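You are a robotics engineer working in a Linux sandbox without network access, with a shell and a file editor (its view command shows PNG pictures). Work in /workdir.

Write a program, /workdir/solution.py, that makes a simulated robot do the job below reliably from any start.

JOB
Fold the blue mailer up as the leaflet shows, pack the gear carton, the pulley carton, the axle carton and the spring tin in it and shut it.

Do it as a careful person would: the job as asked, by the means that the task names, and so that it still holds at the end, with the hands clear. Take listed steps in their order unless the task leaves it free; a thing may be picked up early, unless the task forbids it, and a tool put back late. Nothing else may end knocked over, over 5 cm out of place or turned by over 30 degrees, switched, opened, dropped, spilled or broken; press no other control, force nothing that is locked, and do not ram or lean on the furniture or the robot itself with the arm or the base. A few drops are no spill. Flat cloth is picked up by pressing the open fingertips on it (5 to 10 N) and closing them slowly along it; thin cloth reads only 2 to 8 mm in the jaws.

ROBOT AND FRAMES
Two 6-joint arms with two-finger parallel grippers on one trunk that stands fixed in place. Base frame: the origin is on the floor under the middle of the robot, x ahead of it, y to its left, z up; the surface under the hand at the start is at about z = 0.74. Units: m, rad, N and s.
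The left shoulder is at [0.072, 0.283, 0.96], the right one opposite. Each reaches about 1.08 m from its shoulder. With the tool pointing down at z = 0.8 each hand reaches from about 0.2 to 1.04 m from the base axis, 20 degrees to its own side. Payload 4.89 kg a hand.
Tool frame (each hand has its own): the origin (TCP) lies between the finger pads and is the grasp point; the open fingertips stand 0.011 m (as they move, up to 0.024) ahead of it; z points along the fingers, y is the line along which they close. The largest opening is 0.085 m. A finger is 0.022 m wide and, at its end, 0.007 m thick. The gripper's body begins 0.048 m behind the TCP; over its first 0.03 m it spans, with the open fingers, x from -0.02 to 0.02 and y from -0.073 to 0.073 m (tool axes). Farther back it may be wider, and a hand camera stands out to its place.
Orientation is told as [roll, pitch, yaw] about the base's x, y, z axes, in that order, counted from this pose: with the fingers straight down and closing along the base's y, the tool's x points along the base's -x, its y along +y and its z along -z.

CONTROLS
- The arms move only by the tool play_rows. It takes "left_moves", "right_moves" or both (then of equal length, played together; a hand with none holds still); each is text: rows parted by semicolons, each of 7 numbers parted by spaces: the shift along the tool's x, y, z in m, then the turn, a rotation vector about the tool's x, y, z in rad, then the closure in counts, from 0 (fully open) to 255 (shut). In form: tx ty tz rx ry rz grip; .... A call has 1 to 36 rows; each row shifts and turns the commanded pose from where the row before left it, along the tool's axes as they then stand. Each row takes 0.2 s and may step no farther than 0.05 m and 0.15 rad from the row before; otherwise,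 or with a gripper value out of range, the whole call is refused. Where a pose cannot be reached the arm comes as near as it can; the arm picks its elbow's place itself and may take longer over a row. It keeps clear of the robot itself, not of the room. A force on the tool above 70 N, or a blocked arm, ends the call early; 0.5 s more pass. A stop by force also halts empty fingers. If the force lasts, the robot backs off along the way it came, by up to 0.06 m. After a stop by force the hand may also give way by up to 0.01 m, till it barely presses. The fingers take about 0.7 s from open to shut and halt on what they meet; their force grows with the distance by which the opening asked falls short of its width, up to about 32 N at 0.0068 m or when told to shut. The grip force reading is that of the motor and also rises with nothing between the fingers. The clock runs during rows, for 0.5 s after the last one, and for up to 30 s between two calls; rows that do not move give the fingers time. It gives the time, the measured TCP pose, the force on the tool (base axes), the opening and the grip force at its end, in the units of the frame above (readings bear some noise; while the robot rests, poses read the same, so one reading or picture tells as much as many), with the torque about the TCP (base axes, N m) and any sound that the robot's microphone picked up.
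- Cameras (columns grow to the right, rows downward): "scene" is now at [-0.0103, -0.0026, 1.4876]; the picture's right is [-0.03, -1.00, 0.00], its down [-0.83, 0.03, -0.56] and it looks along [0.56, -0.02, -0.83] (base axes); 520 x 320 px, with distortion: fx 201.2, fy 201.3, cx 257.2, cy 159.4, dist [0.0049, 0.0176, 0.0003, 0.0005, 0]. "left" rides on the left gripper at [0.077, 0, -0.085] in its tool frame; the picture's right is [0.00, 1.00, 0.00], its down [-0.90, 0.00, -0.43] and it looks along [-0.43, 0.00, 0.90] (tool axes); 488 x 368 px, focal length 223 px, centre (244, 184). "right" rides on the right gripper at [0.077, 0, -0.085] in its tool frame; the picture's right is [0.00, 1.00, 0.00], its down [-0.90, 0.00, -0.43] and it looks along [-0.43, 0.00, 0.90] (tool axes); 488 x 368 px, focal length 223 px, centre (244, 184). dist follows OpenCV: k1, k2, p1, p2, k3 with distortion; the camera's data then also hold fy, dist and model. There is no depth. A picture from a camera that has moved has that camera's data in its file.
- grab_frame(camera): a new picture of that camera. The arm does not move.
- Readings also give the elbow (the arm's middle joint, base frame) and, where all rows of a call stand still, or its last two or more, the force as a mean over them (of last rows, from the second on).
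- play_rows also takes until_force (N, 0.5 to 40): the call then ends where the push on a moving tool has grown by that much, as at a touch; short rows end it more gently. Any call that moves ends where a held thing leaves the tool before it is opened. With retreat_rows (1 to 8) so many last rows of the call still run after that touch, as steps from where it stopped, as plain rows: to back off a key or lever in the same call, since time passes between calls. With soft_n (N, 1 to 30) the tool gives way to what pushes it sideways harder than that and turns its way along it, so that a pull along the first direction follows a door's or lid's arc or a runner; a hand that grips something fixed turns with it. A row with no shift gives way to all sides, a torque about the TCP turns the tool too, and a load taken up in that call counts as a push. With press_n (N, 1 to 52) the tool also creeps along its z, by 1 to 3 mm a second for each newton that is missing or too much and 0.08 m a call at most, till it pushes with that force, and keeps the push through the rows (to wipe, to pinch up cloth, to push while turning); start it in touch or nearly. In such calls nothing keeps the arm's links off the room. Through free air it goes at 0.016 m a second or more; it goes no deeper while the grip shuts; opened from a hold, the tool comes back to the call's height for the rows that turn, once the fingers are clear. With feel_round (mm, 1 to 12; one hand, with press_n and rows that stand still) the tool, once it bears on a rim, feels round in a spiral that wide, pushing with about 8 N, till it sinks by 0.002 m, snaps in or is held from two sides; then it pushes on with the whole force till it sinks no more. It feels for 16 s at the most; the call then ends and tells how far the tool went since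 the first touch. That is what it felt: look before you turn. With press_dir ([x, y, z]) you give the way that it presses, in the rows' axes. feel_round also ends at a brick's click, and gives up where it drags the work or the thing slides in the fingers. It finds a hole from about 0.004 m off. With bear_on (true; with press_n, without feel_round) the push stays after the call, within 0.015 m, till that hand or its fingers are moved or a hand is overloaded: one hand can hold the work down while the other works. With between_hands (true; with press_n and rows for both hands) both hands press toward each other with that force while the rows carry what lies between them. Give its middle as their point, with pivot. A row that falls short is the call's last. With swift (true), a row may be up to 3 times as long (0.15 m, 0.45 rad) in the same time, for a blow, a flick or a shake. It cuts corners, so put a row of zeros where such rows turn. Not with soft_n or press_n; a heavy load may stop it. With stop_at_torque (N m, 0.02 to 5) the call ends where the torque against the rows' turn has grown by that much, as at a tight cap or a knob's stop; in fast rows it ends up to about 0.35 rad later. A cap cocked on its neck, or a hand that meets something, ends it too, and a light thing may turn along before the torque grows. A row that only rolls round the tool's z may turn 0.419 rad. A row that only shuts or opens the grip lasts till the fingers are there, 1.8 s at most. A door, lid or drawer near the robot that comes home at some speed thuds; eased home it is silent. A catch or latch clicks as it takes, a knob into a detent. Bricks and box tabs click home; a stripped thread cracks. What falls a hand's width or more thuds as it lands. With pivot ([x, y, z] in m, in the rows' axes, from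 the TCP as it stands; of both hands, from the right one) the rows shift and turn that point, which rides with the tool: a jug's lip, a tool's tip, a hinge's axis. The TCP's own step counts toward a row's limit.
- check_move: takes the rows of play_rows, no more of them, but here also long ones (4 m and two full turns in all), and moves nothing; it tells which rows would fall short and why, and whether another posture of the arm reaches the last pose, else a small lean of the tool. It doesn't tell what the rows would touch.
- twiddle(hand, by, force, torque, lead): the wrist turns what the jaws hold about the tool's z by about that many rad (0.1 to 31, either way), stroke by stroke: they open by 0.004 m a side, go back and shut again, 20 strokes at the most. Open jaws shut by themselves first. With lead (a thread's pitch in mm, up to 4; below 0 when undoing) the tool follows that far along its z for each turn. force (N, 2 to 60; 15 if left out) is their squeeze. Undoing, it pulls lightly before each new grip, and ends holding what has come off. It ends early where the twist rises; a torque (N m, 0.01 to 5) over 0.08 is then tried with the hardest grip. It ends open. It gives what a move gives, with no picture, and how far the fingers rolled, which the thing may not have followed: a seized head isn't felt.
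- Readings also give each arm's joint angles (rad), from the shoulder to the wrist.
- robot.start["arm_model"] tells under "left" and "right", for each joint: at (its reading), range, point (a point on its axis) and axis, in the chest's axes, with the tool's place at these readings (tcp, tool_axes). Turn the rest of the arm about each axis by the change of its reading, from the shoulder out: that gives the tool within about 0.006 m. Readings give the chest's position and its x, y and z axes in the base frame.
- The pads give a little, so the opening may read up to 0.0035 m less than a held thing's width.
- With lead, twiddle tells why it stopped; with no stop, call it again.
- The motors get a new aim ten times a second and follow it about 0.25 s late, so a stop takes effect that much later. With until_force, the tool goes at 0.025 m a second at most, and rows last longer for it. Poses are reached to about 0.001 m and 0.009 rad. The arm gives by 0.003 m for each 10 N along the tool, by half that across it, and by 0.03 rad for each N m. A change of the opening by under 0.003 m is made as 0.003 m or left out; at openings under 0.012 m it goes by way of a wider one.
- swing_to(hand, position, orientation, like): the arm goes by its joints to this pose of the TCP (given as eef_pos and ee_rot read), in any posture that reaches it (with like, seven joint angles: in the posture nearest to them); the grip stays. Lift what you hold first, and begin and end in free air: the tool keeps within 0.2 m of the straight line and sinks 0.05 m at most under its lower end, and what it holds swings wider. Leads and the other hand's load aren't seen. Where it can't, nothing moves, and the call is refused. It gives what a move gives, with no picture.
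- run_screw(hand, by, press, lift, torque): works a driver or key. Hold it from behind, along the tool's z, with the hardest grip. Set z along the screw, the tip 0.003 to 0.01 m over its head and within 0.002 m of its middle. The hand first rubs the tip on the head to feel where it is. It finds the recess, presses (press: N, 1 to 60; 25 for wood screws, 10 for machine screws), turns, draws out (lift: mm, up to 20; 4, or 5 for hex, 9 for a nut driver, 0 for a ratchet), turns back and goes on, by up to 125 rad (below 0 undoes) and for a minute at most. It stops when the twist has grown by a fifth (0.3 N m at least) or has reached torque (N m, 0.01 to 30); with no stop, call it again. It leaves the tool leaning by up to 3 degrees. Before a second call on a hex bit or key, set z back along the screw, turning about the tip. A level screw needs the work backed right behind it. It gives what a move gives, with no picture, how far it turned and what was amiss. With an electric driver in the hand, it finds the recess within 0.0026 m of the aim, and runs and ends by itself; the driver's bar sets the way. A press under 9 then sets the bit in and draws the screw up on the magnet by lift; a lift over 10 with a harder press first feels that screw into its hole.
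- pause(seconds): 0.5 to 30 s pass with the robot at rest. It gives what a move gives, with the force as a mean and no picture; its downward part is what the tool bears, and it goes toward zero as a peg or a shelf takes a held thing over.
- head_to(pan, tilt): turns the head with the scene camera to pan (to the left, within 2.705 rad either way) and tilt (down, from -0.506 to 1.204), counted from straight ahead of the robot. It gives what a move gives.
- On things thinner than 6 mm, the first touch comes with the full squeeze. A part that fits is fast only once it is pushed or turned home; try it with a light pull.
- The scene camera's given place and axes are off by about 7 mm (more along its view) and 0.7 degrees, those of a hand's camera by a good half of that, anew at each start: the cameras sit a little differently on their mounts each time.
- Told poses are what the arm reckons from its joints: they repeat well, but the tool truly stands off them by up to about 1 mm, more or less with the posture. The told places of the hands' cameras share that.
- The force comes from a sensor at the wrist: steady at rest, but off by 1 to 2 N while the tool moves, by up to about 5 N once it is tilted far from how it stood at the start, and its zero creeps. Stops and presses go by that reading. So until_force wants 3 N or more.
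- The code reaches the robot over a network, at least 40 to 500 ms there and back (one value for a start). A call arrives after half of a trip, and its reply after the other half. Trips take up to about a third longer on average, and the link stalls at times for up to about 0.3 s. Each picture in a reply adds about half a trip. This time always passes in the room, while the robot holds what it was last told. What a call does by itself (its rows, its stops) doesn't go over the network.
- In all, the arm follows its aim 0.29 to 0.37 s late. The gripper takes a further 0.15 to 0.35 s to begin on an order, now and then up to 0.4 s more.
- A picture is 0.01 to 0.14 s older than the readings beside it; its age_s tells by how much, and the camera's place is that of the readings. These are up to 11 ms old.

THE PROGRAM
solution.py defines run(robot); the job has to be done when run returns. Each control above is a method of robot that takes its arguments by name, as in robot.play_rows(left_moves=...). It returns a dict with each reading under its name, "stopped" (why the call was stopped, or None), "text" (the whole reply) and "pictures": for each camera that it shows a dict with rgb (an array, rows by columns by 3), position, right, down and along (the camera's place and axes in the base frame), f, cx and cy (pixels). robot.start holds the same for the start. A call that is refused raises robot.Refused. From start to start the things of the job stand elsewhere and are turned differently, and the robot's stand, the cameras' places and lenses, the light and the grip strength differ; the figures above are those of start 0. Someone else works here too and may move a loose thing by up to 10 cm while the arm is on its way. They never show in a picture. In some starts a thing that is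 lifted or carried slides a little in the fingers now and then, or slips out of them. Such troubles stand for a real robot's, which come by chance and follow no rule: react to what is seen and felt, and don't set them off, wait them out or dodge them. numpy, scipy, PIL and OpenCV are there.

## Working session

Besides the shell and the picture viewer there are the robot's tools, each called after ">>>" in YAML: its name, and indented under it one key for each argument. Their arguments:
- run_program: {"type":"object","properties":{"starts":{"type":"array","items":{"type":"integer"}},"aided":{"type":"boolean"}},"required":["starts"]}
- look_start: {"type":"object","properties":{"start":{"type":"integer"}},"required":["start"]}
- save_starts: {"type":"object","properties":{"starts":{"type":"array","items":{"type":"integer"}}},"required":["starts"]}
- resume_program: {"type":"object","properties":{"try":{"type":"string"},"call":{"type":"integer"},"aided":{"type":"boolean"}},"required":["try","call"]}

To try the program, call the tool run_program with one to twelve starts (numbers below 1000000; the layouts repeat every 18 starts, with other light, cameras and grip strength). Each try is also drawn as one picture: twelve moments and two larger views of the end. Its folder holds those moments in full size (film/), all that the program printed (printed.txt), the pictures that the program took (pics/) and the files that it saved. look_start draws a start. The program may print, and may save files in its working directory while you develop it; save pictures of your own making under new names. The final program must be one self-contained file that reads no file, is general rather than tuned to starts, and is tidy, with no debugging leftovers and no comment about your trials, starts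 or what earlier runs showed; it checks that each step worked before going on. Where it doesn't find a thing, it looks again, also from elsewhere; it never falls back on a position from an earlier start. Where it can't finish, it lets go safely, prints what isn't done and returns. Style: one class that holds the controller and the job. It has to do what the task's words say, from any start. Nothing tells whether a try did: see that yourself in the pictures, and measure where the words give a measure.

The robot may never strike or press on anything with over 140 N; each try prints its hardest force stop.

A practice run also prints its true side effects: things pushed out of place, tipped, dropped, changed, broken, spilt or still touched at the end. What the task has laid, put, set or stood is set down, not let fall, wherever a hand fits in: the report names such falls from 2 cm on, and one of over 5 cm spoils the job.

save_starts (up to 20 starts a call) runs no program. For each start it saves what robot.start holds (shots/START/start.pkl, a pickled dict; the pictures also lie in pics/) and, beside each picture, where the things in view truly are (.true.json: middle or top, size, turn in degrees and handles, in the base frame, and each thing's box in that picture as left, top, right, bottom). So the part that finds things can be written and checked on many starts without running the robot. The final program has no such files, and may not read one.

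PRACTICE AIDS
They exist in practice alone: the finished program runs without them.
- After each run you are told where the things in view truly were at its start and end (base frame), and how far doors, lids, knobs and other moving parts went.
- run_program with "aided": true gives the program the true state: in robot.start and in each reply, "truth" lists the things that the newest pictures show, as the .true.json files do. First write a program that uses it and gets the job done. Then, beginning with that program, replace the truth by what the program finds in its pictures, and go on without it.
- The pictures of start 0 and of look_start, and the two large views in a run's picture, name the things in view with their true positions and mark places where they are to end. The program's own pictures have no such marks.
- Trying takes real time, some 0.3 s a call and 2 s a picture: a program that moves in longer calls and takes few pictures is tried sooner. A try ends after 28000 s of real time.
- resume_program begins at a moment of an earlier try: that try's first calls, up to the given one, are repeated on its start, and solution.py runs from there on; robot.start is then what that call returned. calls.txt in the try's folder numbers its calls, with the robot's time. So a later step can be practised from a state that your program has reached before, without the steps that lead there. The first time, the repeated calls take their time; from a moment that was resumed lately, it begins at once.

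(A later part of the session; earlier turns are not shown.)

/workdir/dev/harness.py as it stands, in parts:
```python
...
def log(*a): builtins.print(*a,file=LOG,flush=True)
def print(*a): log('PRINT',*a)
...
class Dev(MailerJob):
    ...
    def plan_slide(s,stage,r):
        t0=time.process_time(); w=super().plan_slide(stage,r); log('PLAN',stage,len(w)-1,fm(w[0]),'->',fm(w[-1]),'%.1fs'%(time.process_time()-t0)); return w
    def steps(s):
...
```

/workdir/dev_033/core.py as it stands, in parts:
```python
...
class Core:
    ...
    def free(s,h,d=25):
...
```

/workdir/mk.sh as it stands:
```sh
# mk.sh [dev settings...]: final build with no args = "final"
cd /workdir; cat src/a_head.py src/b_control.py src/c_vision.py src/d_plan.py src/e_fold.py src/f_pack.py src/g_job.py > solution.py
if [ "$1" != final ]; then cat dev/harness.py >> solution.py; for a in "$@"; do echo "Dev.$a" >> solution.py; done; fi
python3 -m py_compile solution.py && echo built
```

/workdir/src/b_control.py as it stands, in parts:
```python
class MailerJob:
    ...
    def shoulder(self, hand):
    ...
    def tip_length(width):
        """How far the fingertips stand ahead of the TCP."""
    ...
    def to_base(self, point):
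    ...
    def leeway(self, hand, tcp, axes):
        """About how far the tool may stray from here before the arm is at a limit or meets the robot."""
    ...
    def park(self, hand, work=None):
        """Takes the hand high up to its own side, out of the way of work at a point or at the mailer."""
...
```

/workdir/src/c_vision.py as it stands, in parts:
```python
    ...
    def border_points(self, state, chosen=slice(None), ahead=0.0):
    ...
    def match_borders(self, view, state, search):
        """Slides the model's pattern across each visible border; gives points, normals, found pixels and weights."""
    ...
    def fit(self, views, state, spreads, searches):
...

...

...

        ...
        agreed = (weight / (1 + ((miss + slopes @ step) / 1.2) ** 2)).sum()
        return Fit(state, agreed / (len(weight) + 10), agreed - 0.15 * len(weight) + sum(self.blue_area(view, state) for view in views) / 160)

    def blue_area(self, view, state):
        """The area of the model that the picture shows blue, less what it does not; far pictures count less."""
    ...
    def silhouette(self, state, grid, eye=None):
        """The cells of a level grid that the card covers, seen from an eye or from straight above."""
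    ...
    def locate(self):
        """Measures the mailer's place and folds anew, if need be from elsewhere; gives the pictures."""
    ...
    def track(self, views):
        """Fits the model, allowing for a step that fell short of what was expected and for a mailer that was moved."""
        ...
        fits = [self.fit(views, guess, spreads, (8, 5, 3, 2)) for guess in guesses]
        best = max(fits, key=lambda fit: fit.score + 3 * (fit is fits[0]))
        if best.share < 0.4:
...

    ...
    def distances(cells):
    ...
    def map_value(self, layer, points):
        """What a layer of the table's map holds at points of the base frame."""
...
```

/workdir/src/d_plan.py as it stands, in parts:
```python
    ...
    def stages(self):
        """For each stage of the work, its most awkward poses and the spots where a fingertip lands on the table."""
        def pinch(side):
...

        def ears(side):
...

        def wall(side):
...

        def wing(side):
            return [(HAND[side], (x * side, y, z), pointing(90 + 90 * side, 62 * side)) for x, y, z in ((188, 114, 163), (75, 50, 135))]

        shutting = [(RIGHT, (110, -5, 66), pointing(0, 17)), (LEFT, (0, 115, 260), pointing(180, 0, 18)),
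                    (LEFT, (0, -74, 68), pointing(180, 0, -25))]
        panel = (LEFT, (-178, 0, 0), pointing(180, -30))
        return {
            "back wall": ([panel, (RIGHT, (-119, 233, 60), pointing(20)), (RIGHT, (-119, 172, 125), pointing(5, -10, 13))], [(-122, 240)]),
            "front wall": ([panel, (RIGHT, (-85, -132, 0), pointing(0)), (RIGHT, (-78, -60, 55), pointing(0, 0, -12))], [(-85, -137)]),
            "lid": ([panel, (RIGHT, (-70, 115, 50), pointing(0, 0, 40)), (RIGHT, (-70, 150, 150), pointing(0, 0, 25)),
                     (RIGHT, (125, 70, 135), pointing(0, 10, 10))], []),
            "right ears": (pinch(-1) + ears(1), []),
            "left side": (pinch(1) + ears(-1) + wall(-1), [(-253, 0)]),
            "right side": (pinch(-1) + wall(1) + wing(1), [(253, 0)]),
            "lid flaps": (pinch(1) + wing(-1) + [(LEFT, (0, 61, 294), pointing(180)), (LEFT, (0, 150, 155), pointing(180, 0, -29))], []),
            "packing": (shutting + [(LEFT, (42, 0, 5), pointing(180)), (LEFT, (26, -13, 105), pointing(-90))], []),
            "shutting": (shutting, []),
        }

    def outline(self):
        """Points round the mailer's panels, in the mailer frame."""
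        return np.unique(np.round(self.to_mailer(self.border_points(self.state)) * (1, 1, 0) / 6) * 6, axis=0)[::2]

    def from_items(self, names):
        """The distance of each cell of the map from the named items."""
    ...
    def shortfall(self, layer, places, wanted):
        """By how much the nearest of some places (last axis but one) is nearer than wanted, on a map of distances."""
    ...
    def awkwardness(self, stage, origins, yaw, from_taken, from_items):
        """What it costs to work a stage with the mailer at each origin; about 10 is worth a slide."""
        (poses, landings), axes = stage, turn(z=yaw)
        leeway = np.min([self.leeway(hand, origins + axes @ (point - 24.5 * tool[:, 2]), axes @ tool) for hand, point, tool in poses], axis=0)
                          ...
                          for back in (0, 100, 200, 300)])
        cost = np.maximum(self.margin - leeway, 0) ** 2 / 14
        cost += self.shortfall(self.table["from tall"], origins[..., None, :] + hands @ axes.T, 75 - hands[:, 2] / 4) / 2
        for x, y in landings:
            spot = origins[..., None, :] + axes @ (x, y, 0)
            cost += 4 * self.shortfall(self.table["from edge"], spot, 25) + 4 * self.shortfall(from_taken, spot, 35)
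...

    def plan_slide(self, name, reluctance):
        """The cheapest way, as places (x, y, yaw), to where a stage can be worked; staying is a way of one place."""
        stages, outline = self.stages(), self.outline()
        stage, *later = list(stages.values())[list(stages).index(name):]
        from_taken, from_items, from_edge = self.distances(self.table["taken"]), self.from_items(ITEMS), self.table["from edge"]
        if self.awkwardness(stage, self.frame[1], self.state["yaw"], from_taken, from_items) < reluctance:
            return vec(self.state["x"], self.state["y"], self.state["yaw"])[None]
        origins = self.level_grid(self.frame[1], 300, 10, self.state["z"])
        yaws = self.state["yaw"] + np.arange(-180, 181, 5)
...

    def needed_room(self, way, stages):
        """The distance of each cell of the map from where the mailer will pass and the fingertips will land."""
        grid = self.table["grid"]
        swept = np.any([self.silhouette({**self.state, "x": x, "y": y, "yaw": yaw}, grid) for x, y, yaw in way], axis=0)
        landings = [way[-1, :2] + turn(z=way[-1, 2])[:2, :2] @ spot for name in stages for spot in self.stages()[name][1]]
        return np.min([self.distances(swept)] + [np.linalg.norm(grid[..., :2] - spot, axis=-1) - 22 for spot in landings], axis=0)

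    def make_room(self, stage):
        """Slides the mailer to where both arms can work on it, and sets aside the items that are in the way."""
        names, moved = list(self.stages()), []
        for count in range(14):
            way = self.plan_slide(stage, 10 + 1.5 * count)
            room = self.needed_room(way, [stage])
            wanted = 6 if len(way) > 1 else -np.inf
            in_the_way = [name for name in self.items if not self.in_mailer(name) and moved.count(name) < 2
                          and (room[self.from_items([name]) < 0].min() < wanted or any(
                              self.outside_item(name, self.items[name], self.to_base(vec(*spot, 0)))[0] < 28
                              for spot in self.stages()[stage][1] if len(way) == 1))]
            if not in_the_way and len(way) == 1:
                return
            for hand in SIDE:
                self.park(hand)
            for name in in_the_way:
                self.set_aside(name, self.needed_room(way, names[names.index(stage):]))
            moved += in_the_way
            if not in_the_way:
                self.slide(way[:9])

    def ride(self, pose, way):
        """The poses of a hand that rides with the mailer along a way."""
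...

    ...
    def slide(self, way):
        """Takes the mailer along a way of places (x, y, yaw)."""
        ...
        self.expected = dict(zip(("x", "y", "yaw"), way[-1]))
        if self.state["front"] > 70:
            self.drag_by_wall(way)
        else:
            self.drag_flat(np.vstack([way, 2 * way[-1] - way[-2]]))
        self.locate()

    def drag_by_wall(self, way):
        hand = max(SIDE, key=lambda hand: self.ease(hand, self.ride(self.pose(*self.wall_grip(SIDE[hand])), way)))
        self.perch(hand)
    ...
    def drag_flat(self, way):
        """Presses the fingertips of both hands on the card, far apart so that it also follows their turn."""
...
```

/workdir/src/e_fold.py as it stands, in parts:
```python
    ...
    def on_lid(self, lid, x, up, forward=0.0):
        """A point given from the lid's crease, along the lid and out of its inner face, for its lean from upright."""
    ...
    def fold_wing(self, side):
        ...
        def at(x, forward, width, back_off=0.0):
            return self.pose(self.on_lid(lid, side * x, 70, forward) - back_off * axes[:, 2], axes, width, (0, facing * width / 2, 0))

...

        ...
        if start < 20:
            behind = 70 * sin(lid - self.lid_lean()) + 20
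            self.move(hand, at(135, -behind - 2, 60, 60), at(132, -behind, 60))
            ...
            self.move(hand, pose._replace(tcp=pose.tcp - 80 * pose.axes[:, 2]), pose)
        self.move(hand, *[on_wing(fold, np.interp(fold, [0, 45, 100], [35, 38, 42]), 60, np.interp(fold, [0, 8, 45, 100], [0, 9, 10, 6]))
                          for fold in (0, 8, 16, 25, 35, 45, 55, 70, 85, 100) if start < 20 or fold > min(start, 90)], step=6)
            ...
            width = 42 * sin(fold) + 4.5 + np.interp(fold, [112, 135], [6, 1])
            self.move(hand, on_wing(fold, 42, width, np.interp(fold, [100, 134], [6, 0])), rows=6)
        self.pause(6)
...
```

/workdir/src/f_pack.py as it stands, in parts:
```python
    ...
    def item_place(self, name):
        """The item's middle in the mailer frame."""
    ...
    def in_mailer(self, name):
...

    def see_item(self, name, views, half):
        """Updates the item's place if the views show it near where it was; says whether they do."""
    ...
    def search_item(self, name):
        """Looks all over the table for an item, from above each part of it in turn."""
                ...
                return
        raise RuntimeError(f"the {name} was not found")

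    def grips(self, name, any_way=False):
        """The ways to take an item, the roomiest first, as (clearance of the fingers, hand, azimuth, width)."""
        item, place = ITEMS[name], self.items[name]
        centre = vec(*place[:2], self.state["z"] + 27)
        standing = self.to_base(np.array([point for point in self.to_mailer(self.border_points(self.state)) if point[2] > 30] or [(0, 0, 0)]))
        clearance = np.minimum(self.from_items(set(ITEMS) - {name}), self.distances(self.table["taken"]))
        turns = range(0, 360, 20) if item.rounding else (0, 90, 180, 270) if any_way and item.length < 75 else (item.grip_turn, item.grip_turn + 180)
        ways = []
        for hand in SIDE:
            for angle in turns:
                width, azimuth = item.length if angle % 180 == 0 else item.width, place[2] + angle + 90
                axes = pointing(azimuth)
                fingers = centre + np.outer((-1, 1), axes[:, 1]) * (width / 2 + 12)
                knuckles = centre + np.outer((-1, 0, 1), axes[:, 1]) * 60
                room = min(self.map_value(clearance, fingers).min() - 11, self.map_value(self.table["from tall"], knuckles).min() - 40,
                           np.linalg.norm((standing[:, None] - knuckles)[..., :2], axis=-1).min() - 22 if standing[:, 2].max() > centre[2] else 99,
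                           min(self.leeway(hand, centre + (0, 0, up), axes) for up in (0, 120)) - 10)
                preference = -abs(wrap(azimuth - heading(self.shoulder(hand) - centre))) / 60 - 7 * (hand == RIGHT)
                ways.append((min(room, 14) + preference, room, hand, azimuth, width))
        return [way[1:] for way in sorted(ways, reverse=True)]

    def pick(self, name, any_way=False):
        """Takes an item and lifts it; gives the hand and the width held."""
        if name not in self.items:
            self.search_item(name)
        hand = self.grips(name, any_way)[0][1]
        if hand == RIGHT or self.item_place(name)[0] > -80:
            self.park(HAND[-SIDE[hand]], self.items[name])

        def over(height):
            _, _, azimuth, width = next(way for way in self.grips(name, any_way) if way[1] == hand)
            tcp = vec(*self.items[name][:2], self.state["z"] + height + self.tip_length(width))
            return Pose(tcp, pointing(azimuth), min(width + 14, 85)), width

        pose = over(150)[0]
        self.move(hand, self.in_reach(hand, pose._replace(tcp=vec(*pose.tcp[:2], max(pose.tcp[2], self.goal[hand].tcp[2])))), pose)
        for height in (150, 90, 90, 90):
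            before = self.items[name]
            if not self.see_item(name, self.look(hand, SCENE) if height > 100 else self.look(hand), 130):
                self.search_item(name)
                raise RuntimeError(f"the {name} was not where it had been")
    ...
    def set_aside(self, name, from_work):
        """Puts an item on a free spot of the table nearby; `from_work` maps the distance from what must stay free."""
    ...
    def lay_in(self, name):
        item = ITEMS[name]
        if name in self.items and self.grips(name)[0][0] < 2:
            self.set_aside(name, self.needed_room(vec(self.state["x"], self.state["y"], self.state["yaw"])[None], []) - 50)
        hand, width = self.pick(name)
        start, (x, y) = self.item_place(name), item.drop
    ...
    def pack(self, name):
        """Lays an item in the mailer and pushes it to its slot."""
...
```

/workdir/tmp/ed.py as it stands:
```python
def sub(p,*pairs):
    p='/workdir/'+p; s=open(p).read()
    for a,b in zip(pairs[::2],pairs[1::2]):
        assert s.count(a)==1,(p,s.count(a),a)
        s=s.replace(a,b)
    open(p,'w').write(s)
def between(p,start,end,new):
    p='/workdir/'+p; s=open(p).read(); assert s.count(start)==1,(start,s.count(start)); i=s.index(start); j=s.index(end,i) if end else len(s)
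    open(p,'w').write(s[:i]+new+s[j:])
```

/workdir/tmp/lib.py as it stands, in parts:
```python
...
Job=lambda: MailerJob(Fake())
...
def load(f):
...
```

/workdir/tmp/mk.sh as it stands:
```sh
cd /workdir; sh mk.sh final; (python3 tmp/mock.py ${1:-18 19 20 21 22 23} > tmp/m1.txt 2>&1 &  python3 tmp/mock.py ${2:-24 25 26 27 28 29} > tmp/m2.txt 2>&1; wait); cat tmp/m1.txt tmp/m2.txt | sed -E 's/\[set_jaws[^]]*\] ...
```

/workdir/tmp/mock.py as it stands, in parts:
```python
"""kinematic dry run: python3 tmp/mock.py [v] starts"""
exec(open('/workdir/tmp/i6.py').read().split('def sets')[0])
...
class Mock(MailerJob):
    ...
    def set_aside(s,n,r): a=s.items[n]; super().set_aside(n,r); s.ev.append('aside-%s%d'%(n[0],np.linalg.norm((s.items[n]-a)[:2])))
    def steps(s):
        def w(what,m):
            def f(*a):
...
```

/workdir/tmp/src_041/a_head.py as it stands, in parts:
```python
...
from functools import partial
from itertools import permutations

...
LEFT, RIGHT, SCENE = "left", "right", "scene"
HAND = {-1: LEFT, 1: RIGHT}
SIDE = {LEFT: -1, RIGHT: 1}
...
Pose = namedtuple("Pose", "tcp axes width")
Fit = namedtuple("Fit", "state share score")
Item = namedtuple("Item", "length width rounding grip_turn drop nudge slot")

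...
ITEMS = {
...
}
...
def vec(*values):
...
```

View /workdir/tmp/a.png

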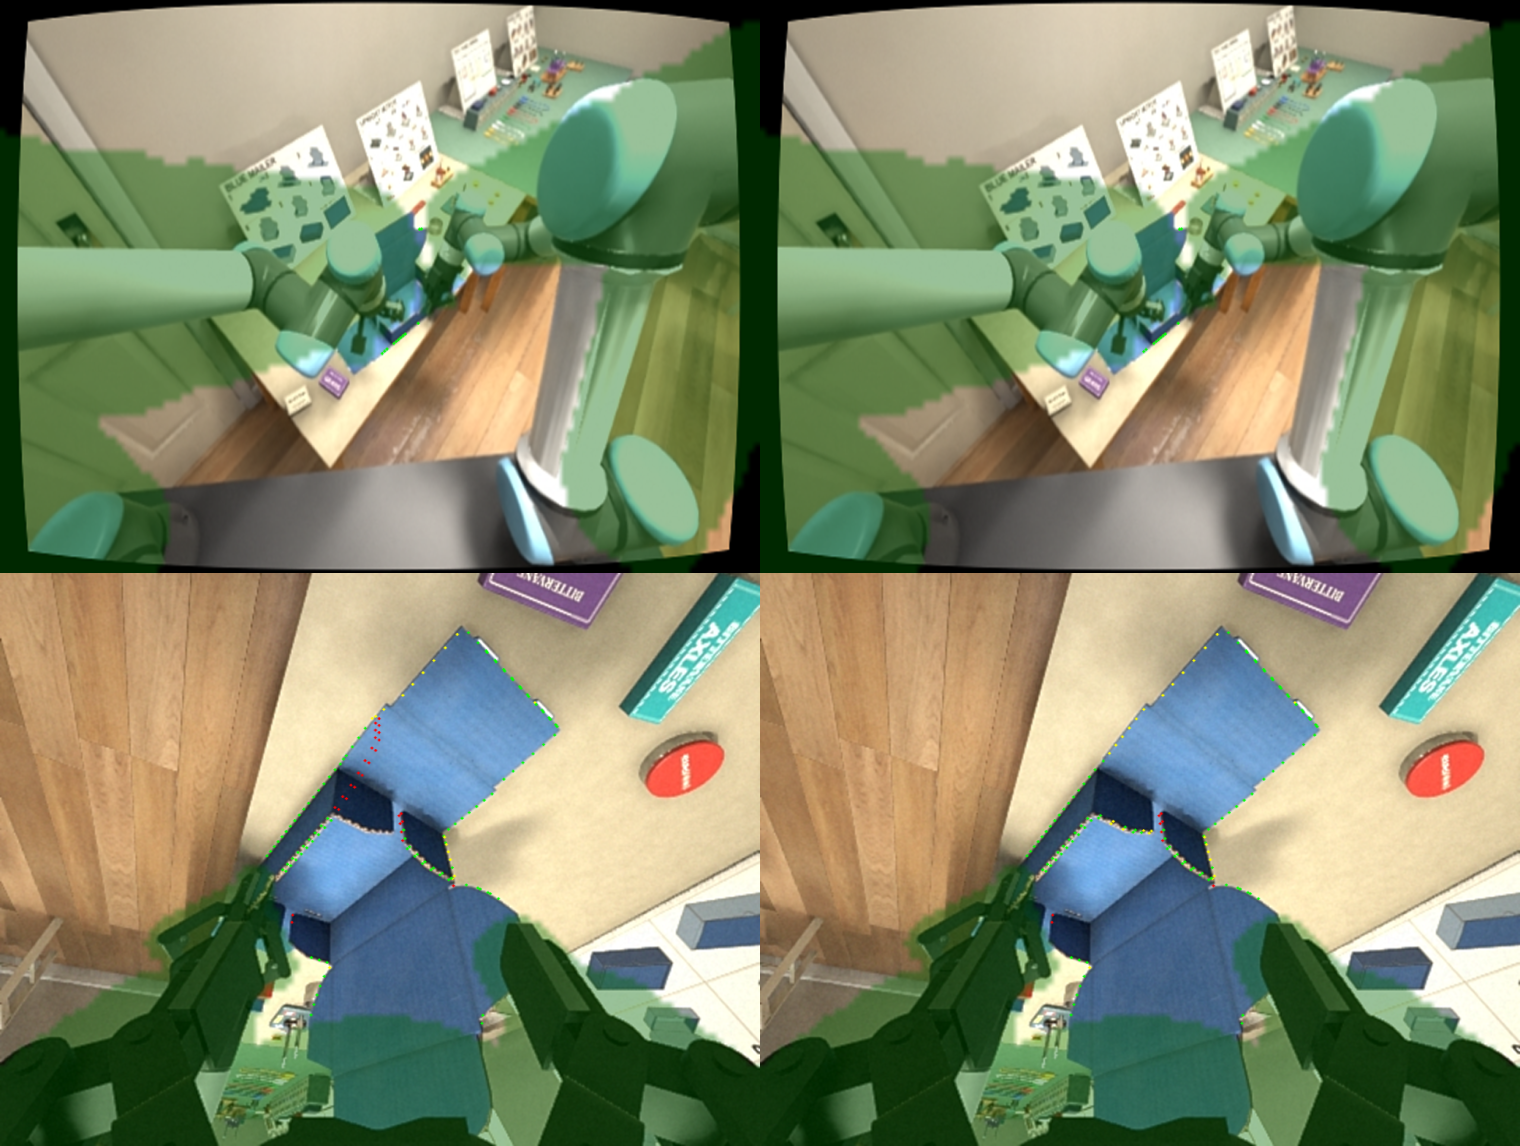

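```bash
cd /workdir; cat > tmp/t8.py <<'E'
exec(open('/workdir/tmp/lib.py').read()); cv2.setNumThreads(1)
for f in sorted(glob.glob(sys.argv[1])):
    R=pickle.load(open(f,'rb')); ex=R['args'][0]
    if not ex or 'x' in ex or R['what'].startswith('pack'): continue
    R=load(f); J=Job(); J.state=dict(R['before']); J.expected=ex; F=[]; f0=J.fit
    J.fit=lambda *a:(F.append(f0(*a)),F[-1])[1]
    J.track(R['views']); k=max(ex,key=lambda k:abs(ex[k]-R['before'][k])); t=R['true'].get(k)
    good=[x for x in F[:7] if abs(x.state[k]-ex[k])<12]; bad=[x for x in F[:7] if abs(x.state[k]-ex[k])>=12]
    if not bad or not good: continue
    b=max(bad,key=lambda x:x.score); d=b.score-F[0].score
    if d>-2 or (t is not None and abs(t-ex[k])>12): print(f[5:],k,'exp',round(ex[k]),'true',t,'alt %.0f'%b.state[k],'margin %.1f'%d)
E
(python3 tmp/t8.py 'runs/046*/trk*.pkl' > tmp/o1.txt & python3 tmp/t8.py 'runs/041*/trk*.pkl' > tmp/o2.txt; wait); cat tmp/o1.txt tmp/o2.txt
```

```text
046_start72/trk0219.pkl right front ear exp 89 true 88.0 alt -3 margin -0.2
046_start72/trk0246.pkl left back ear exp 89 true None alt 56 margin 1.3
046_start72/trk0254.pkl left front ear exp 89 true 88.6 alt -3 margin 0.5
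046_start72/trk0343.pkl right rim exp 92 true 93.7 alt 77 margin -1.6
046_start72/trk0404.pkl tuck exp 51 true None alt 34 margin -0.5
046_start73/trk0217.pkl right front ear exp 89 true 88.7 alt -3 margin -0.9
046_start73/trk0244.pkl left back ear exp 89 true None alt 55 margin -1.5
046_start73/trk0252.pkl left front ear exp 89 true 88.0 alt -2 margin -0.4
046_start73/trk0477.pkl tuck exp 51 true None alt 33 margin 0.1
046_start75/trk0083.pkl back exp 67 true None alt -1 margin 556.0
046_start75/trk0473.pkl left rim exp 92 true 92.8 alt 77 margin -2.0
046_start75/trk0529.pkl right rim exp 92 true 93.7 alt 77 margin -0.9
046_start77/trk0306.pkl right front ear exp 89 true 88.9 alt -3 margin -1.0
046_start77/trk0341.pkl left front ear exp 89 true 88.7 alt -2 margin -1.2
046_start77/trk0443.pkl right rim exp 92 true 92.9 alt 77 margin -1.8
046_start77/trk0459.pkl right wing exp 92 true 5.1 alt 13 margin 32.2
046_start77/trk0469.pkl right wing exp 92 true 5.1 alt 9 margin 34.7
046_start77/trk0505.pkl right wing exp 92 true 37.5 alt 44 margin 8.1
046_start77/trk0515.pkl right wing exp 92 true 37.5 alt 42 margin 6.4
046_start77/trk0585.pkl left wing exp 92 true 12.5 alt 13 margin 35.0
046_start77/trk0595.pkl left wing exp 92 true 12.5 alt 11 margin 42.6
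046_start78/trk0186.pkl right front ear exp 89 true 88.8 alt -3 margin -1.7
046_start78/trk0213.pkl left back ear exp 89 true None alt 54 margin -2.0
046_start78/trk0221.pkl left front ear exp 89 true 88.5 alt -3 margin 4.5
046_start78/trk0288.pkl left rim exp 92 true 93.4 alt 77 margin -0.6
046_start79/trk0165.pkl right front ear exp 89 true 88.2 alt -4 margin -1.1
046_start79/trk0200.pkl left front ear exp 89 true 87.8 alt -3 margin -0.1
046_start79/trk0288.pkl right rim exp 92 true 93.7 alt 77 margin 1.3
046_start82/trk0176.pkl right front ear exp 89 true 88.7 alt 71 margin -1.5
046_start82/trk0203.pkl left back ear exp 89 true None alt 55 margin -0.9
046_start82/trk0211.pkl left front ear exp 89 true 88.8 alt -4 margin -0.6
046_start82/trk0301.pkl right rim exp 92 true 92.7 alt 77 margin -0.2
046_start82/trk0362.pkl tuck exp 51 true None alt 34 margin -1.1
046_start83/trk0216.pkl right front ear exp 89 true 87.9 alt -3 margin 1.2
046_start83/trk0272.pkl left front ear exp 89 true 88.7 alt -3 margin -0.5
046_start83/trk0308.pkl left rim exp 92 true None alt 77 margin -1.1
046_start83/trk0386.pkl right rim exp 92 true 93.4 alt 77 margin 7.6
046_start84/trk0217.pkl right front ear exp 89 true 89.4 alt -4 margin 0.1
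046_start84/trk0244.pkl left back ear exp 89 true None alt 54 margin -1.4
046_start84/trk0252.pkl left front ear exp 89 true 90.0 alt -3 margin 6.9
046_start84/trk0318.pkl left rim exp 92 true 93.1 alt 77 margin 0.2
046_start84/trk0435.pkl tuck exp 51 true None alt 34 margin -0.2
046_start85/trk0229.pkl right back ear exp 89 true 88.5 alt 55 margin -0.4
046_start85/trk0237.pkl right front ear exp 89 true 89.1 alt -5 margin -0.8
046_start85/trk0276.pkl left back ear exp 89 true None alt 56 margin -1.9
046_start85/trk0284.pkl left front ear exp 89 true 88.9 alt -2 margin -0.8
046_start85/trk0320.pkl left rim exp 92 true 92.9 alt 77 margin -1.9
046_start85/trk0435.pkl tuck exp 51 true None alt 34 margin -0.8
046_start86/trk0193.pkl right front ear exp 89 true 87.3 alt -4 margin -1.4
046_start86/trk0228.pkl left front ear exp 89 true 88.7 alt -3 margin 0.5
046_start86/trk0265.pkl left rim exp 92 true 92.8 alt 77 margin -1.9
046_start86/trk0322.pkl right rim exp 92 true 94.9 alt 77 margin -0.5
046_start88/trk0176.pkl right front ear exp 89 true 88.5 alt -3 margin 2.1
046_start88/trk0211.pkl left front ear exp 89 true 88.8 alt -3 margin -0.4
046_start88/trk0247.pkl left rim exp 92 true 93.0 alt 76 margin -1.4
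046_start88/trk0301.pkl right rim exp 92 true 93.6 alt 77 margin 0.2
046_start88/trk0362.pkl tuck exp 51 true None alt 34 margin 0.3
041_start56/trk0183.pkl right front ear exp 89 true 88.8 alt -1 margin 2.5
041_start56/trk0311.pkl right rim exp 92 true 93.6 alt 77 margin 9.3
041_start57/trk0235.pkl left back ear exp 89 true None alt 56 margin -0.8
041_start57/trk0243.pkl left front ear exp 89 true 90.1 alt -2 margin -1.9
041_start57/trk0322.pkl right rim exp 92 true 49.0 alt 32 margin 80.6
041_start57/trk0363.pkl right rim exp 92 true 54.5 alt 36 margin 71.5
041_start57/trk0404.pkl right rim exp 92 true 54.6 alt 38 margin 71.9
041_start57/trk0444.pkl right rim exp 92 true 54.6 alt 46 margin 69.4
041_start57/trk0484.pkl right rim exp 92 true 54.6 alt 39 margin 67.7
041_start58/trk0185.pkl right front ear exp 89 true 88.7 alt -3 margin 3.1
041_start58/trk0231.pkl left front ear exp 89 true 88.9 alt -3 margin 0.4
041_start58/trk0322.pkl right rim exp 92 true 93.7 alt 77 margin 8.2
041_start58/trk0357.pkl right wing exp 92 true 57.2 alt 58 margin 9.3
041_start58/trk0366.pkl right wing exp 92 true 57.2 alt 57 margin 11.5
041_start62/trk0230.pkl right front ear exp 89 true 88.6 alt -2 margin 1.2
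041_start62/trk0265.pkl left front ear exp 89 true 89.6 alt -3 margin -0.2
041_start62/trk0356.pkl right rim exp 92 true 93.4 alt 77 margin 8.3
041_start62/trk0391.pkl right wing exp 92 true 57.5 alt 58 margin 11.1
041_start62/trk0400.pkl right wing exp 92 true 57.4 alt 57 margin 15.6
041_start63/trk0133.pkl front exp 90 true 6.0 alt 4 margin 220.8
041_start63/trk0142.pkl front exp 90 true None alt 6 margin 372.9
041_start63/trk0232.pkl right front ear exp 89 true 88.2 alt -3 margin 1.0
041_start63/trk0267.pkl left front ear exp 89 true 88.2 alt -3 margin 1.0
041_start63/trk0304.pkl left rim exp 92 true 93.1 alt 77 margin 8.8
041_start63/trk0369.pkl right rim exp 92 true 93.0 alt 77 margin 1.0
041_start69/trk0216.pkl right front ear exp 89 true 88.6 alt -3 margin 0.7
041_start69/trk0343.pkl right rim exp 92 true 93.6 alt 77 margin 7.1
041_start69/trk0439.pkl tuck exp 51 true None alt 33 margin 0.0
041_start70/trk0139.pkl right front ear exp 89 true 88.4 alt -3 margin -1.4
041_start70/trk0187.pkl left back ear exp 89 true None alt 55 margin -0.2
041_start70/trk0195.pkl left front ear exp 89 true 88.5 alt -3 margin 0.9
041_start70/trk0228.pkl left rim exp 92 true 92.8 alt 77 margin 0.2
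041_start70/trk0282.pkl right rim exp 92 true None alt 46 margin 63.9
041_start70/trk0291.pkl right rim exp 92 true 58.3 alt 57 margin 79.3
041_start70/trk0337.pkl right outer wall exp 90 true None alt 44 margin 77.6
041_start70/trk0346.pkl right outer wall exp 90 true 44.3 alt 45 margin 96.7
041_start70/trk0392.pkl right outer wall exp 90 true None alt 42 margin 89.7
041_start70/trk0401.pkl right outer wall exp 90 true 42.1 alt 42 margin 90.0
041_start70/trk0447.pkl right outer wall exp 90 true None alt 44 margin 82.7
041_start70/trk0456.pkl right outer wall exp 90 true 43.6 alt 44 margin 104.0
041_start70/trk0502.pkl right outer wall exp 90 true None alt 44 margin 91.0
041_start70/trk0511.pkl right outer wall exp 90 true 43.7 alt 44 margin 102.3
041_start70/trk0557.pkl right outer wall exp 90 true None alt 47 margin 72.7
041_start71/trk0156.pkl right front ear exp 89 true 87.3 alt -3 margin -1.0
041_start71/trk0183.pkl left back ear exp 89 true None alt 55 margin -1.0
041_start71/trk0191.pkl left front ear exp 89 true 88.2 alt -3 margin 1.4
041_start71/trk0375.pkl tuck exp 51 true None alt 34 margin -1.8
```

```bash
cd /workdir; cat > tmp/t9.py <<'E'
exec(open('/workdir/tmp/lib.py').read()); cv2.setNumThreads(1)
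for l in open(sys.argv[1]):
    p=l.split(); m=float(p[-1])
    if not(1<m<40 or 'wing' in l): continue
    R=load('runs/'+p[0]); ex=R['args'][0]; J=Job(); J.state=dict(R['before']); J.expected=ex; F=[]; f0=J.fit
    J.fit=lambda *a:(F.append(f0(*a)),F[-1])[1]
    J.track(R['views']); J.state=dict(R['before']); k=max(ex,key=lambda k:abs(ex[k]-R['before'][k]))
    def parts(f):
        n=sum(len(J.match_borders(v,f.state,2)[0]) for v in R['views']); return f.share*(n+10),n,sum(J.blue_area(v,f.state) for v in R['views'])/160
    P=np.array([parts(f) for f in F[:7]]); bad=np.array([abs(x.state[k]-ex[k])>=12 for x in F[:7]])
    out=[(P@(1,-c,1))[bad].max()-(P@(1,-c,1))[0] for c in(.15,.3,.45,.6)]
    print(p[0][:19],k,'true',R['true'].get(k),np.round(out,1))
E
(python3 tmp/t9.py tmp/o1.txt > tmp/o3.txt & python3 tmp/t9.py tmp/o2.txt > tmp/o4.txt; wait); cat tmp/o3.txt tmp/o4.txt
```

```text
046_start72/trk0246 left back ear true None [1.3 3.2 5.2 7.1]
046_start77/trk0459 right wing true 5.1 [32.2 39.3 46.3 53.4]
046_start77/trk0469 right wing true 5.1 [34.7 41.6 48.5 55.4]
046_start77/trk0505 right wing true 37.5 [ 8.1 12.9 17.7 22.5]
046_start77/trk0515 right wing true 37.5 [ 6.8 11.6 16.8 22.1]
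046_start77/trk0585 left wing true 12.5 [35.  36.8 38.6 40.4]
046_start77/trk0595 left wing true 12.5 [43.4 45.5 47.6 49.7]
046_start78/trk0221 left front ear true 88.5 [ 4.   1.5 -1.1 -1.7]
046_start79/trk0288 right rim true 93.7 [1.3 1.1 1.  0.8]
046_start83/trk0216 right front ear true 87.9 [ 0.7 -1.2 -0.9 -0.6]
046_start83/trk0386 right rim true 93.4 [7.1 5.6 4.1 2.6]
046_start84/trk0252 left front ear true 90.0 [ 7.7  4.9  2.  -0.8]
046_start88/trk0176 right front ear true 88.5 [ 2.1 -1.5 -3.8 -3.7]
041_start56/trk0183 right front ear true 88.8 [ 2.5  0.1 -1.7 -1.2]
041_start56/trk0311 right rim true 93.6 [9.  8.1 7.2 6.3]
041_start58/trk0185 right front ear true 88.7 [ 1.8  0.  -1.8 -1.6]
041_start58/trk0322 right rim true 93.7 [7.8 5.7 3.6 1.5]
041_start58/trk0357 right wing true 57.2 [9.7 9.  8.2 7.5]
041_start58/trk0366 right wing true 57.2 [12.8 12.4 11.9 11.5]
041_start62/trk0230 right front ear true 88.6 [ 1.2 -0.8 -1.9 -1.6]
041_start62/trk0356 right rim true 93.4 [8.8 7.1 5.5 3.8]
041_start62/trk0391 right wing true 57.5 [12.4 12.3 12.1 12. ]
041_start62/trk0400 right wing true 57.4 [14.7 15.5 16.2 17. ]
041_start63/trk0304 left rim true 93.1 [8.2 6.4 4.6 2.8]
041_start69/trk0343 right rim true 93.6 [7.1 5.3 3.5 1.7]
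041_start71/trk0191 left front ear true 88.2 [ 0.8 -1.4 -2.7 -2. ]
```

```bash
cd /workdir; cp -r src tmp/src_046; cat > tmp/e1.py <<'E'
exec(open('tmp/ed.py').read())
sub('src/c_vision.py','agreed - 0.15 * len(weight)','agreed - 0.45 * len(weight)','fit.score + 3 * (fit is fits[0])','fit.score + 6 * (fit is fits[0])')
sub('src/e_fold.py','self.on_lid(lid, side * x, 70, forward)','self.on_lid(lid, side * x, 50, forward)','behind = 70 * sin','behind = 50 * sin',
 '[0, 9, 10, 6]','[0, 6, 7, 5]','[100, 134], [6, 0]','[100, 134], [5, 0]')
sub('src/a_head.py','''Item = namedtuple''','''Stage = namedtuple("Stage", "poses landings shade", defaults=([], []))
Item = namedtuple''')
between('src/d_plan.py','''        panel = (LEFT''','''    def outline''','''        panel = (LEFT, (-178, 0, 0), pointing(180, -30))
        return {
            "back wall": Stage([panel, (RIGHT, (-119, 233, 60), pointing(20)), (RIGHT, (-119, 172, 125), pointing(5, -10, 13))], [(-122, 240)]),
            "front wall": Stage([panel, (RIGHT, (-85, -132, 0), pointing(0)), (RIGHT, (-78, -60, 55), pointing(0, 0, -12))], [(-85, -137)]),
            "lid": Stage([panel, (RIGHT, (-70, 115, 50), pointing(0, 0, 40)), (RIGHT, (-70, 150, 150), pointing(0, 0, 25)),
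                          (RIGHT, (125, 70, 135), pointing(0, 10, 10))]),
            "right ears": Stage(pinch(-1) + ears(1)),
            "left side": Stage(pinch(1) + ears(-1) + wall(-1), [(-253, 0)]),
            "right side": Stage(pinch(-1) + wall(1) + wing(1), [(253, 0)]),
            "lid flaps": Stage(pinch(1) + wing(-1) + [(LEFT, (0, 61, 294), pointing(180)), (LEFT, (0, 150, 155), pointing(180, 0, -29))]),
            "packing": Stage([(LEFT, (42, 0, 5), pointing(180)), (LEFT, (42, 0, 5), pointing(-90)), (LEFT, (26, -13, 105), pointing(-90))],
                             shade=[(x, y) for x in np.linspace(-97, 97, 5) for y in range(10, 300, 48)]),
            "shutting": Stage([(RIGHT, (110, -5, 66), pointing(0, 17)), (LEFT, (0, 115, 260), pointing(180, 0, 18)),
                               (LEFT, (0, -74, 68), pointing(180, 0, -25))]),
        }

''')
sub('src/d_plan.py','''        shutting = [(RIGHT, (110, -5, 66), pointing(0, 17)), (LEFT, (0, 115, 260), pointing(180, 0, 18)),
                    (LEFT, (0, -74, 68), pointing(180, 0, -25))]
''','',
'''"""For each stage of the work, its most awkward poses and the spots where a fingertip lands on the table."""''',
'''"""For each stage: its most awkward poses, where a fingertip lands on the table, and where the lid bars the way to an item."""''',
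'((188, 114, 163), (75, 50, 135))','((188, 114, 143), (75, 50, 115))',
'(poses, landings), axes = stage','(poses, landings, shade), axes = stage',
'''        cost = np.maximum(self.margin - leeway, 0) ** 2 / 14
''','''        cost = np.maximum(self.margin - leeway, 0) ** 2 / 14 + 1.5 * max(abs(yaw + 80) - 42, 0)
''',
'''        for x, y in landings:
''','''        if shade:
            cost += 1.5 * self.shortfall(from_items, origins[..., None, :2] + shade @ axes[:2, :2].T, self.margin + 20)
        for x, y in landings:
''',
'''self.distances(self.table["taken"]), self.from_items(ITEMS), self.table''','''self.distances(self.table["taken"]), self.from_items(self.loose_items()), self.table''')
between('src/d_plan.py','''    def needed_room''','''    def ride''','''    def needed_room(self, way, stages):
        """The distance of each cell of the map from where the mailer will pass and from what the stages need free."""
        grid, axes = self.table["grid"], turn(z=way[-1, 2])[:2, :2]
        swept = np.any([self.silhouette({**self.state, "x": x, "y": y, "yaw": yaw}, grid) for x, y, yaw in way], axis=0)
        spots = [way[-1, :2] + axes @ spot for stage in stages for spot in stage.landings + stage.shade]
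        return np.min([self.distances(swept) + 999 * (len(way) == 1 == len(stages))]
                      + [np.linalg.norm(grid[..., :2] - spot, axis=-1) - 22 for spot in spots], axis=0)

    def make_room(self, name):
        """Slides the mailer to where both arms can work on it, and sets aside the items that are in the way."""
        stages, moved = list(self.stages().values())[list(self.stages()).index(name):], []
        for count in range(14):
            way = self.plan_slide(stages, 10 + 1.5 * count)
            room = self.needed_room(way, stages[:1])
            in_the_way = [item for item in self.loose_items() if room[self.from_items([item]) < 0].min() < 6
                          and moved.count(item) < 2 and self.grips(item, any_way=True)]
            if not in_the_way and len(way) == 1:
                return
            for hand in SIDE:
                self.park(hand)
            for item in in_the_way:
                self.set_aside(item, self.needed_room(way, stages))
            moved += in_the_way
            if not in_the_way:
                self.slide(way[:9])

''')
sub('src/d_plan.py','''    def plan_slide(self, name, reluctance):
        """The cheapest way, as places (x, y, yaw), to where a stage can be worked; staying is a way of one place."""
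        stages, outline = self.stages(), self.outline()
        stage, *later = list(stages.values())[list(stages).index(name):]
''','''    def plan_slide(self, stages, reluctance):
        """The cheapest way, as places (x, y, yaw), to where the first of the stages can be worked; staying is a way of one place."""
        (stage, *later), outline = stages, self.outline()
''','''        if self.state["front"] > 70:
            self.drag_by_wall(way)
        else:
            self.drag_flat(np.vstack([way, 2 * way[-1] - way[-2]]))
        self.locate()
''','''        if self.state["front"] > 70:
            self.drag_by_wall(way)
        else:
            self.drag_flat(np.vstack([way, 2 * way[-1] - way[-2]]))
        self.locate()
        for hand in SIDE:
            self.park(hand)
''')
sub('src/f_pack.py','''    def see_item(''','''    def loose_items(self):
        return [name for name in self.items if not self.in_mailer(name)]

    def see_item(''',
'''                return
        raise RuntimeError(f"the {name} was not found")''','''                return
        self.items[name] = vec(*self.to_base(vec(0, 110, 0))[:2], self.state["yaw"])
        raise RuntimeError(f"the {name} was not found, and may lie under the lid")''')
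between('src/f_pack.py','''    def grips(''','''        pose = over(150)''','''    def grips(self, name, any_way=False):
        """The ways to take an item that keep the hand off the mailer, the roomiest first, as (room, hand, azimuth, width)."""
        def from_card(points, height):
            standing = card[card[:, 2] > self.state["z"] + height]
            return np.linalg.norm((standing[:, None] - points)[..., :2], axis=-1).min(initial=999)

        item, place, card = ITEMS[name], self.items[name], self.border_points(self.state)
        centre = vec(*place[:2], self.state["z"] + 27)
        clearance = np.minimum(self.from_items(set(ITEMS) - {name}), self.distances(self.table["taken"]))
        turns = range(0, 360, 20) if item.rounding else (0, 90, 180, 270) if any_way and item.length < 75 else (item.grip_turn, item.grip_turn + 180)
        ways = []
        for hand, angle in product(SIDE, turns):
            width, azimuth = item.length if angle % 180 == 0 else item.width, place[2] + angle + 90
            axes = pointing(azimuth)
            fingers = centre + np.outer((-1, 1), axes[:, 1]) * (width / 2 + 12)
            knuckles = centre + np.outer((-1, 0, 1), axes[:, 1]) * 60
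            from_mailer = min(from_card(knuckles, 30) - 20, from_card(centre, 75) - 50, from_card(centre + 85 * axes[:, 0], 75) - 34)
            room = min(from_mailer, self.map_value(clearance, fingers).min() - 11, self.map_value(self.table["from tall"], knuckles).min() - 40,
                       *(self.leeway(hand, centre + (0, 0, up), axes) - 10 for up in (0, 120)))
            preference = -abs(wrap(azimuth - heading(self.shoulder(hand) - centre))) / 60 - 7 * (hand == RIGHT)
            if from_mailer > 0 and room > -25:
                ways.append((min(room, 14) + preference, room, hand, azimuth, width))
        return [way[1:] for way in sorted(ways, reverse=True)]

    def grip_room(self, name, any_way=False):
        return next((room for room, *_ in self.grips(name, any_way)), -100)

    def pick(self, name, any_way=False):
        """Takes an item and lifts it; gives the hand and the width held."""
        def best_grip(hands):
            for _, *grip in self.grips(name, any_way):
                if grip[0] in hands:
                    return grip
            self.margin += 10
            raise RuntimeError(f"there is no room to take the {name}")

        def over(height):
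            _, azimuth, width = best_grip([hand])
            tcp = vec(*self.items[name][:2], self.state["z"] + height + self.tip_length(width))
            return Pose(tcp, pointing(azimuth), min(width + 14, 85)), width

        hand = best_grip(SIDE)[0]
        if hand == RIGHT or self.item_place(name)[0] > -80:
            self.park(HAND[-SIDE[hand]], self.items[name])
''')
sub('src/a_head.py','import permutations','import permutations, product')
sub('src/f_pack.py','''        if name in self.items and self.grips(name)[0][0] < 2:
            self.set_aside(name, self.needed_room(vec(self.state["x"], self.state["y"], self.state["yaw"])[None], []) - 50)
''','''        if name not in self.items:
            self.search_item(name)
        for _ in range(2):
            if self.grip_room(name) < 2:
                crowd = [other for other in self.loose_items() if np.linalg.norm((self.items[other] - self.items[name])[:2]) < 95]
                self.set_aside(max(crowd, key=lambda other: min(self.grip_room(other, any_way=True), 2) + (other == name)),
                               self.needed_room(self.staying(), [self.stages()["packing"]]) - 20)
''')
sub('src/d_plan.py','''            return vec(self.state["x"], self.state["y"], self.state["yaw"])[None]
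''','''            return self.staying()
''','''    def plan_slide(''','''    def staying(self):
        return vec(self.state["x"], self.state["y"], self.state["yaw"])[None]

    def plan_slide(''')
sub('dev/harness.py',"log('PLAN',stage,len(w)-1","log('PLAN',list(s.stages())[-len(stage)],len(w)-1")
E
python3 tmp/e1.py; grep -n "staying" src/d_plan.py
```

```text
62:    def staying(self):
66:        """The cheapest way, as places (x, y, yaw), to where the first of the stages can be worked; staying is a way of one place."""
70:            return self.staying()
73:        crossing, staying = np.full((2, len(yaws), *origins.shape[:2]), 1e4)
81:            staying[index] = (self.awkwardness(stage, origins, yaw, from_taken, from_items)
86:        staying[here] -= reluctance
92:        way = [np.unravel_index((cost + staying).argmin(), cost.shape)]
```

```bash
cd /workdir; cat > tmp/e1.py <<'E'
exec(open('tmp/ed.py').read())
sub('src/d_plan.py','''np.min([self.distances(swept) + 999 * (len(way) == 1 == len(stages))]
                      + [np''','''np.min([self.distances(swept)] + [np''','def staying(self):','def no_slide(self):','return self.staying()','return self.no_slide()')
sub('src/f_pack.py','self.staying()','self.no_slide()')
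sub('tmp/mock.py',"""    def steps(s):
""","""    def pack(s,n):
        s.ev.append('%s(%d,%d)'%(n[0],*s.item_place(n)[:2])) if os.environ.get('P') else 0; super().pack(n)
    def steps(s):
""")
E
python3 tmp/e1.py; sed -i "s/Giving|Not'/Giving|Not|Mishap'/" tmp/mk.sh; time sh tmp/mk.sh "18 19 20 21 22 23 24 25 26" "27 28 29 30 31 32 33 35" 2>&1 | sed -E 's/at\([^ ]*//g' | cut -c1-200
```

```text
built
start 18
   lifting the back wall aside-a57 slide3(571,-103,-65)   
   squaring the back wall slide5(571,-153,-55)
   folding the right back ear [fold_ear:1127 r taken 0]
start 19
   finding the blank [survey:620 l leeway -8]
   lifting the back wall aside-s46  
   raising the front wall slide8(439,-462,-117) 
   folding the right back ear slide3(429,-452,-102)
   folding the left wing aside-p162 aside-s153 slide8(429,-372,-102) slide6(379,-312,-72)  
   creasing the tuck flap [crease_tuck:1238 l leeway -16]  
   packing the gear carton slide4(409,-342,-92) 
   shutting the lid slide8(409,-262,-92) slide8(429,-182,-97) slide2(449,-162,-87)    
start 20
   raising the front wall aside-g30 aside-g192 slide8(463,-89,-107)  
start 21
   lifting the back wall aside-g39 slide8(609,-158,-17)  slide8(569,-158,-57)    
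start 22
   raising the front wall slide6(443,-144,-83) 
start 23
   lifting the back wall aside-p362 aside-s63 slide8(633,-111,-57)  slide2(613,-111,-52)    
   raising the front wall slide3(643,-111,-67) 
   squaring the back wall aside-g166 aside-a39 aside-g47 aside-a232 aside-s53 slide8(583,-31,-97) slide5(533,18,-112)   
   rolling the right wall slide5(582,57,-87)
   packing the gear carton slide5(542,8,-107) 
start 24
   raising the front wall slide4(588,-102,-57) 
   squaring the back wall slide3(558,-132,-57)
start 25
   shutting the lid slide4(440,-157,-91)    
start 26
   lifting the back wall slide8(370,-197,-77)  
   raising the front wall slide7(440,-137,-82) 
start 27
   raising the front wall slide2(590,-115,-59) 
   squaring the back wall slide3(560,-135,-54)
start 28
   squaring the back wall slide2(566,-147,-57)
start 29
   raising the front wall slide5(601,-52,-64) 
   squaring the back wall slide7(571,-112,-44)
   folding the left back ear aside-g56 
   rolling the right wall slide3(591,-83,-59)
start 30
   raising the front wall slide4(574,-178,-65) 
   shutting the lid slide2(564,-178,-55)    
start 31
   lifting the back wall slide8(457,-243,15)  slide8(457,-243,-24)  slide8(437,-223,-64)   
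   raising the front wall slide5(487,-183,-74) 
start 32
   raising the front wall aside-s140 slide8(429,-141,-81)  
start 33
   lifting the back wall aside-a104 aside-p41 slide8(368,-111,-93)  [pick:1364 l taken 0] [pick:1365 l taken 0]   [carry:1377 l taken 0]  [drag_flat:935 r wrists 124] 
   folding the right back ear slide7(438,-131,-83)
   folding the left back ear [fold_ear:1127 l taken 0]
start 35
   squaring the back wall aside-g36 aside-g40 slide8(562,-174,-55) 
real	2m37.700s
user	4m22.441s
sys	0m1.315s
```

```bash
cd /workdir; sed -n '1238p;1127p' solution.py | cut -c1-160; cat > tmp/e1.py <<'E'
exec(open('tmp/ed.py').read())
sub('src/d_plan.py','''        cost += self.shortfall(self.table["from tall"], origins[..., None, :] + hands @ axes.T, 75 - hands[:, 2] / 4) / 2
''','''        for layer, wanted in ((self.table["from tall"], 75 - hands[:, 2] / 4), (from_taken, 45 - hands[:, 2] / 2.5)):
            cost += self.shortfall(layer, origins[..., None, :] + hands @ axes.T, wanted) / 2
''','''[(LEFT, (0, 61, 294), pointing(180)), (LEFT, (0, 150, 155), pointing(180, 0, -29))]),''','''[(LEFT, (0, 61, 294), pointing(180)), (LEFT, (0, 75, 220), pointing(180, 0, -28)),
                                                     (LEFT, (0, 150, 155), pointing(180, 0, -29))]),''')
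E
python3 tmp/e1.py; time sh tmp/mk.sh "18 19 20 22" "23 33 30 35" 2>&1 | sed -E 's/at\([^ ]*//g' | cut -c1-200
```

```text
        self.move(hand, *[at(fold) for fold in np.linspace(-20, 152, 16) if fold > start], step=10)
        self.move(LEFT, at(lid, tuck, 8, along=37), *path, step=8)
built
start 18
   lifting the back wall aside-a57 slide3(571,-103,-65)   
   squaring the back wall slide5(571,-153,-55)
   folding the right back ear [fold_ear:1129 r taken 0]
start 19
   finding the blank [survey:620 l leeway -8]
   lifting the back wall aside-s46  
   raising the front wall slide8(439,-462,-117) 
   folding the right back ear slide3(429,-452,-102)
   folding the left wing aside-s65 slide8(429,-372,-102) slide8(419,-292,-97) slide2(429,-272,-87) 
   packing the gear carton slide6(409,-332,-102) 
   packing the pulley carton [pick:1355 r leeway 2] 
   shutting the lid slide8(409,-252,-102) slide8(439,-172,-92)    
start 20
   raising the front wall aside-g30 aside-g192 slide8(463,-89,-107)  
start 22
   raising the front wall slide6(443,-144,-83) 
start 23
   lifting the back wall aside-p362 aside-s63 slide8(633,-111,-57)  slide2(613,-111,-52)    
   raising the front wall slide3(643,-111,-67) 
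   squaring the back wall aside-g166 aside-a39 aside-g47 aside-a232 aside-s53 slide8(583,-31,-97) slide5(533,18,-112)   
   rolling the right wall slide5(582,57,-87)
   packing the gear carton slide5(542,8,-107) 
start 33
   lifting the back wall aside-a104 aside-p41 slide8(368,-111,-93)  [pick:1366 l taken 0] [pick:1367 l taken 0]   [carry:1379 l taken 0]  [drag_flat:937 r wrists 124] 
   folding the right back ear slide7(438,-141,-83)
   folding the left back ear [fold_ear:1129 l taken 0]
start 30
   raising the front wall slide4(574,-178,-65) 
   shutting the lid slide2(564,-178,-55)    
start 35
   squaring the back wall aside-g36 aside-g40 slide8(562,-174,-55) 
real	1m21.195s
user	2m26.005s
sys	0m0.604s
```

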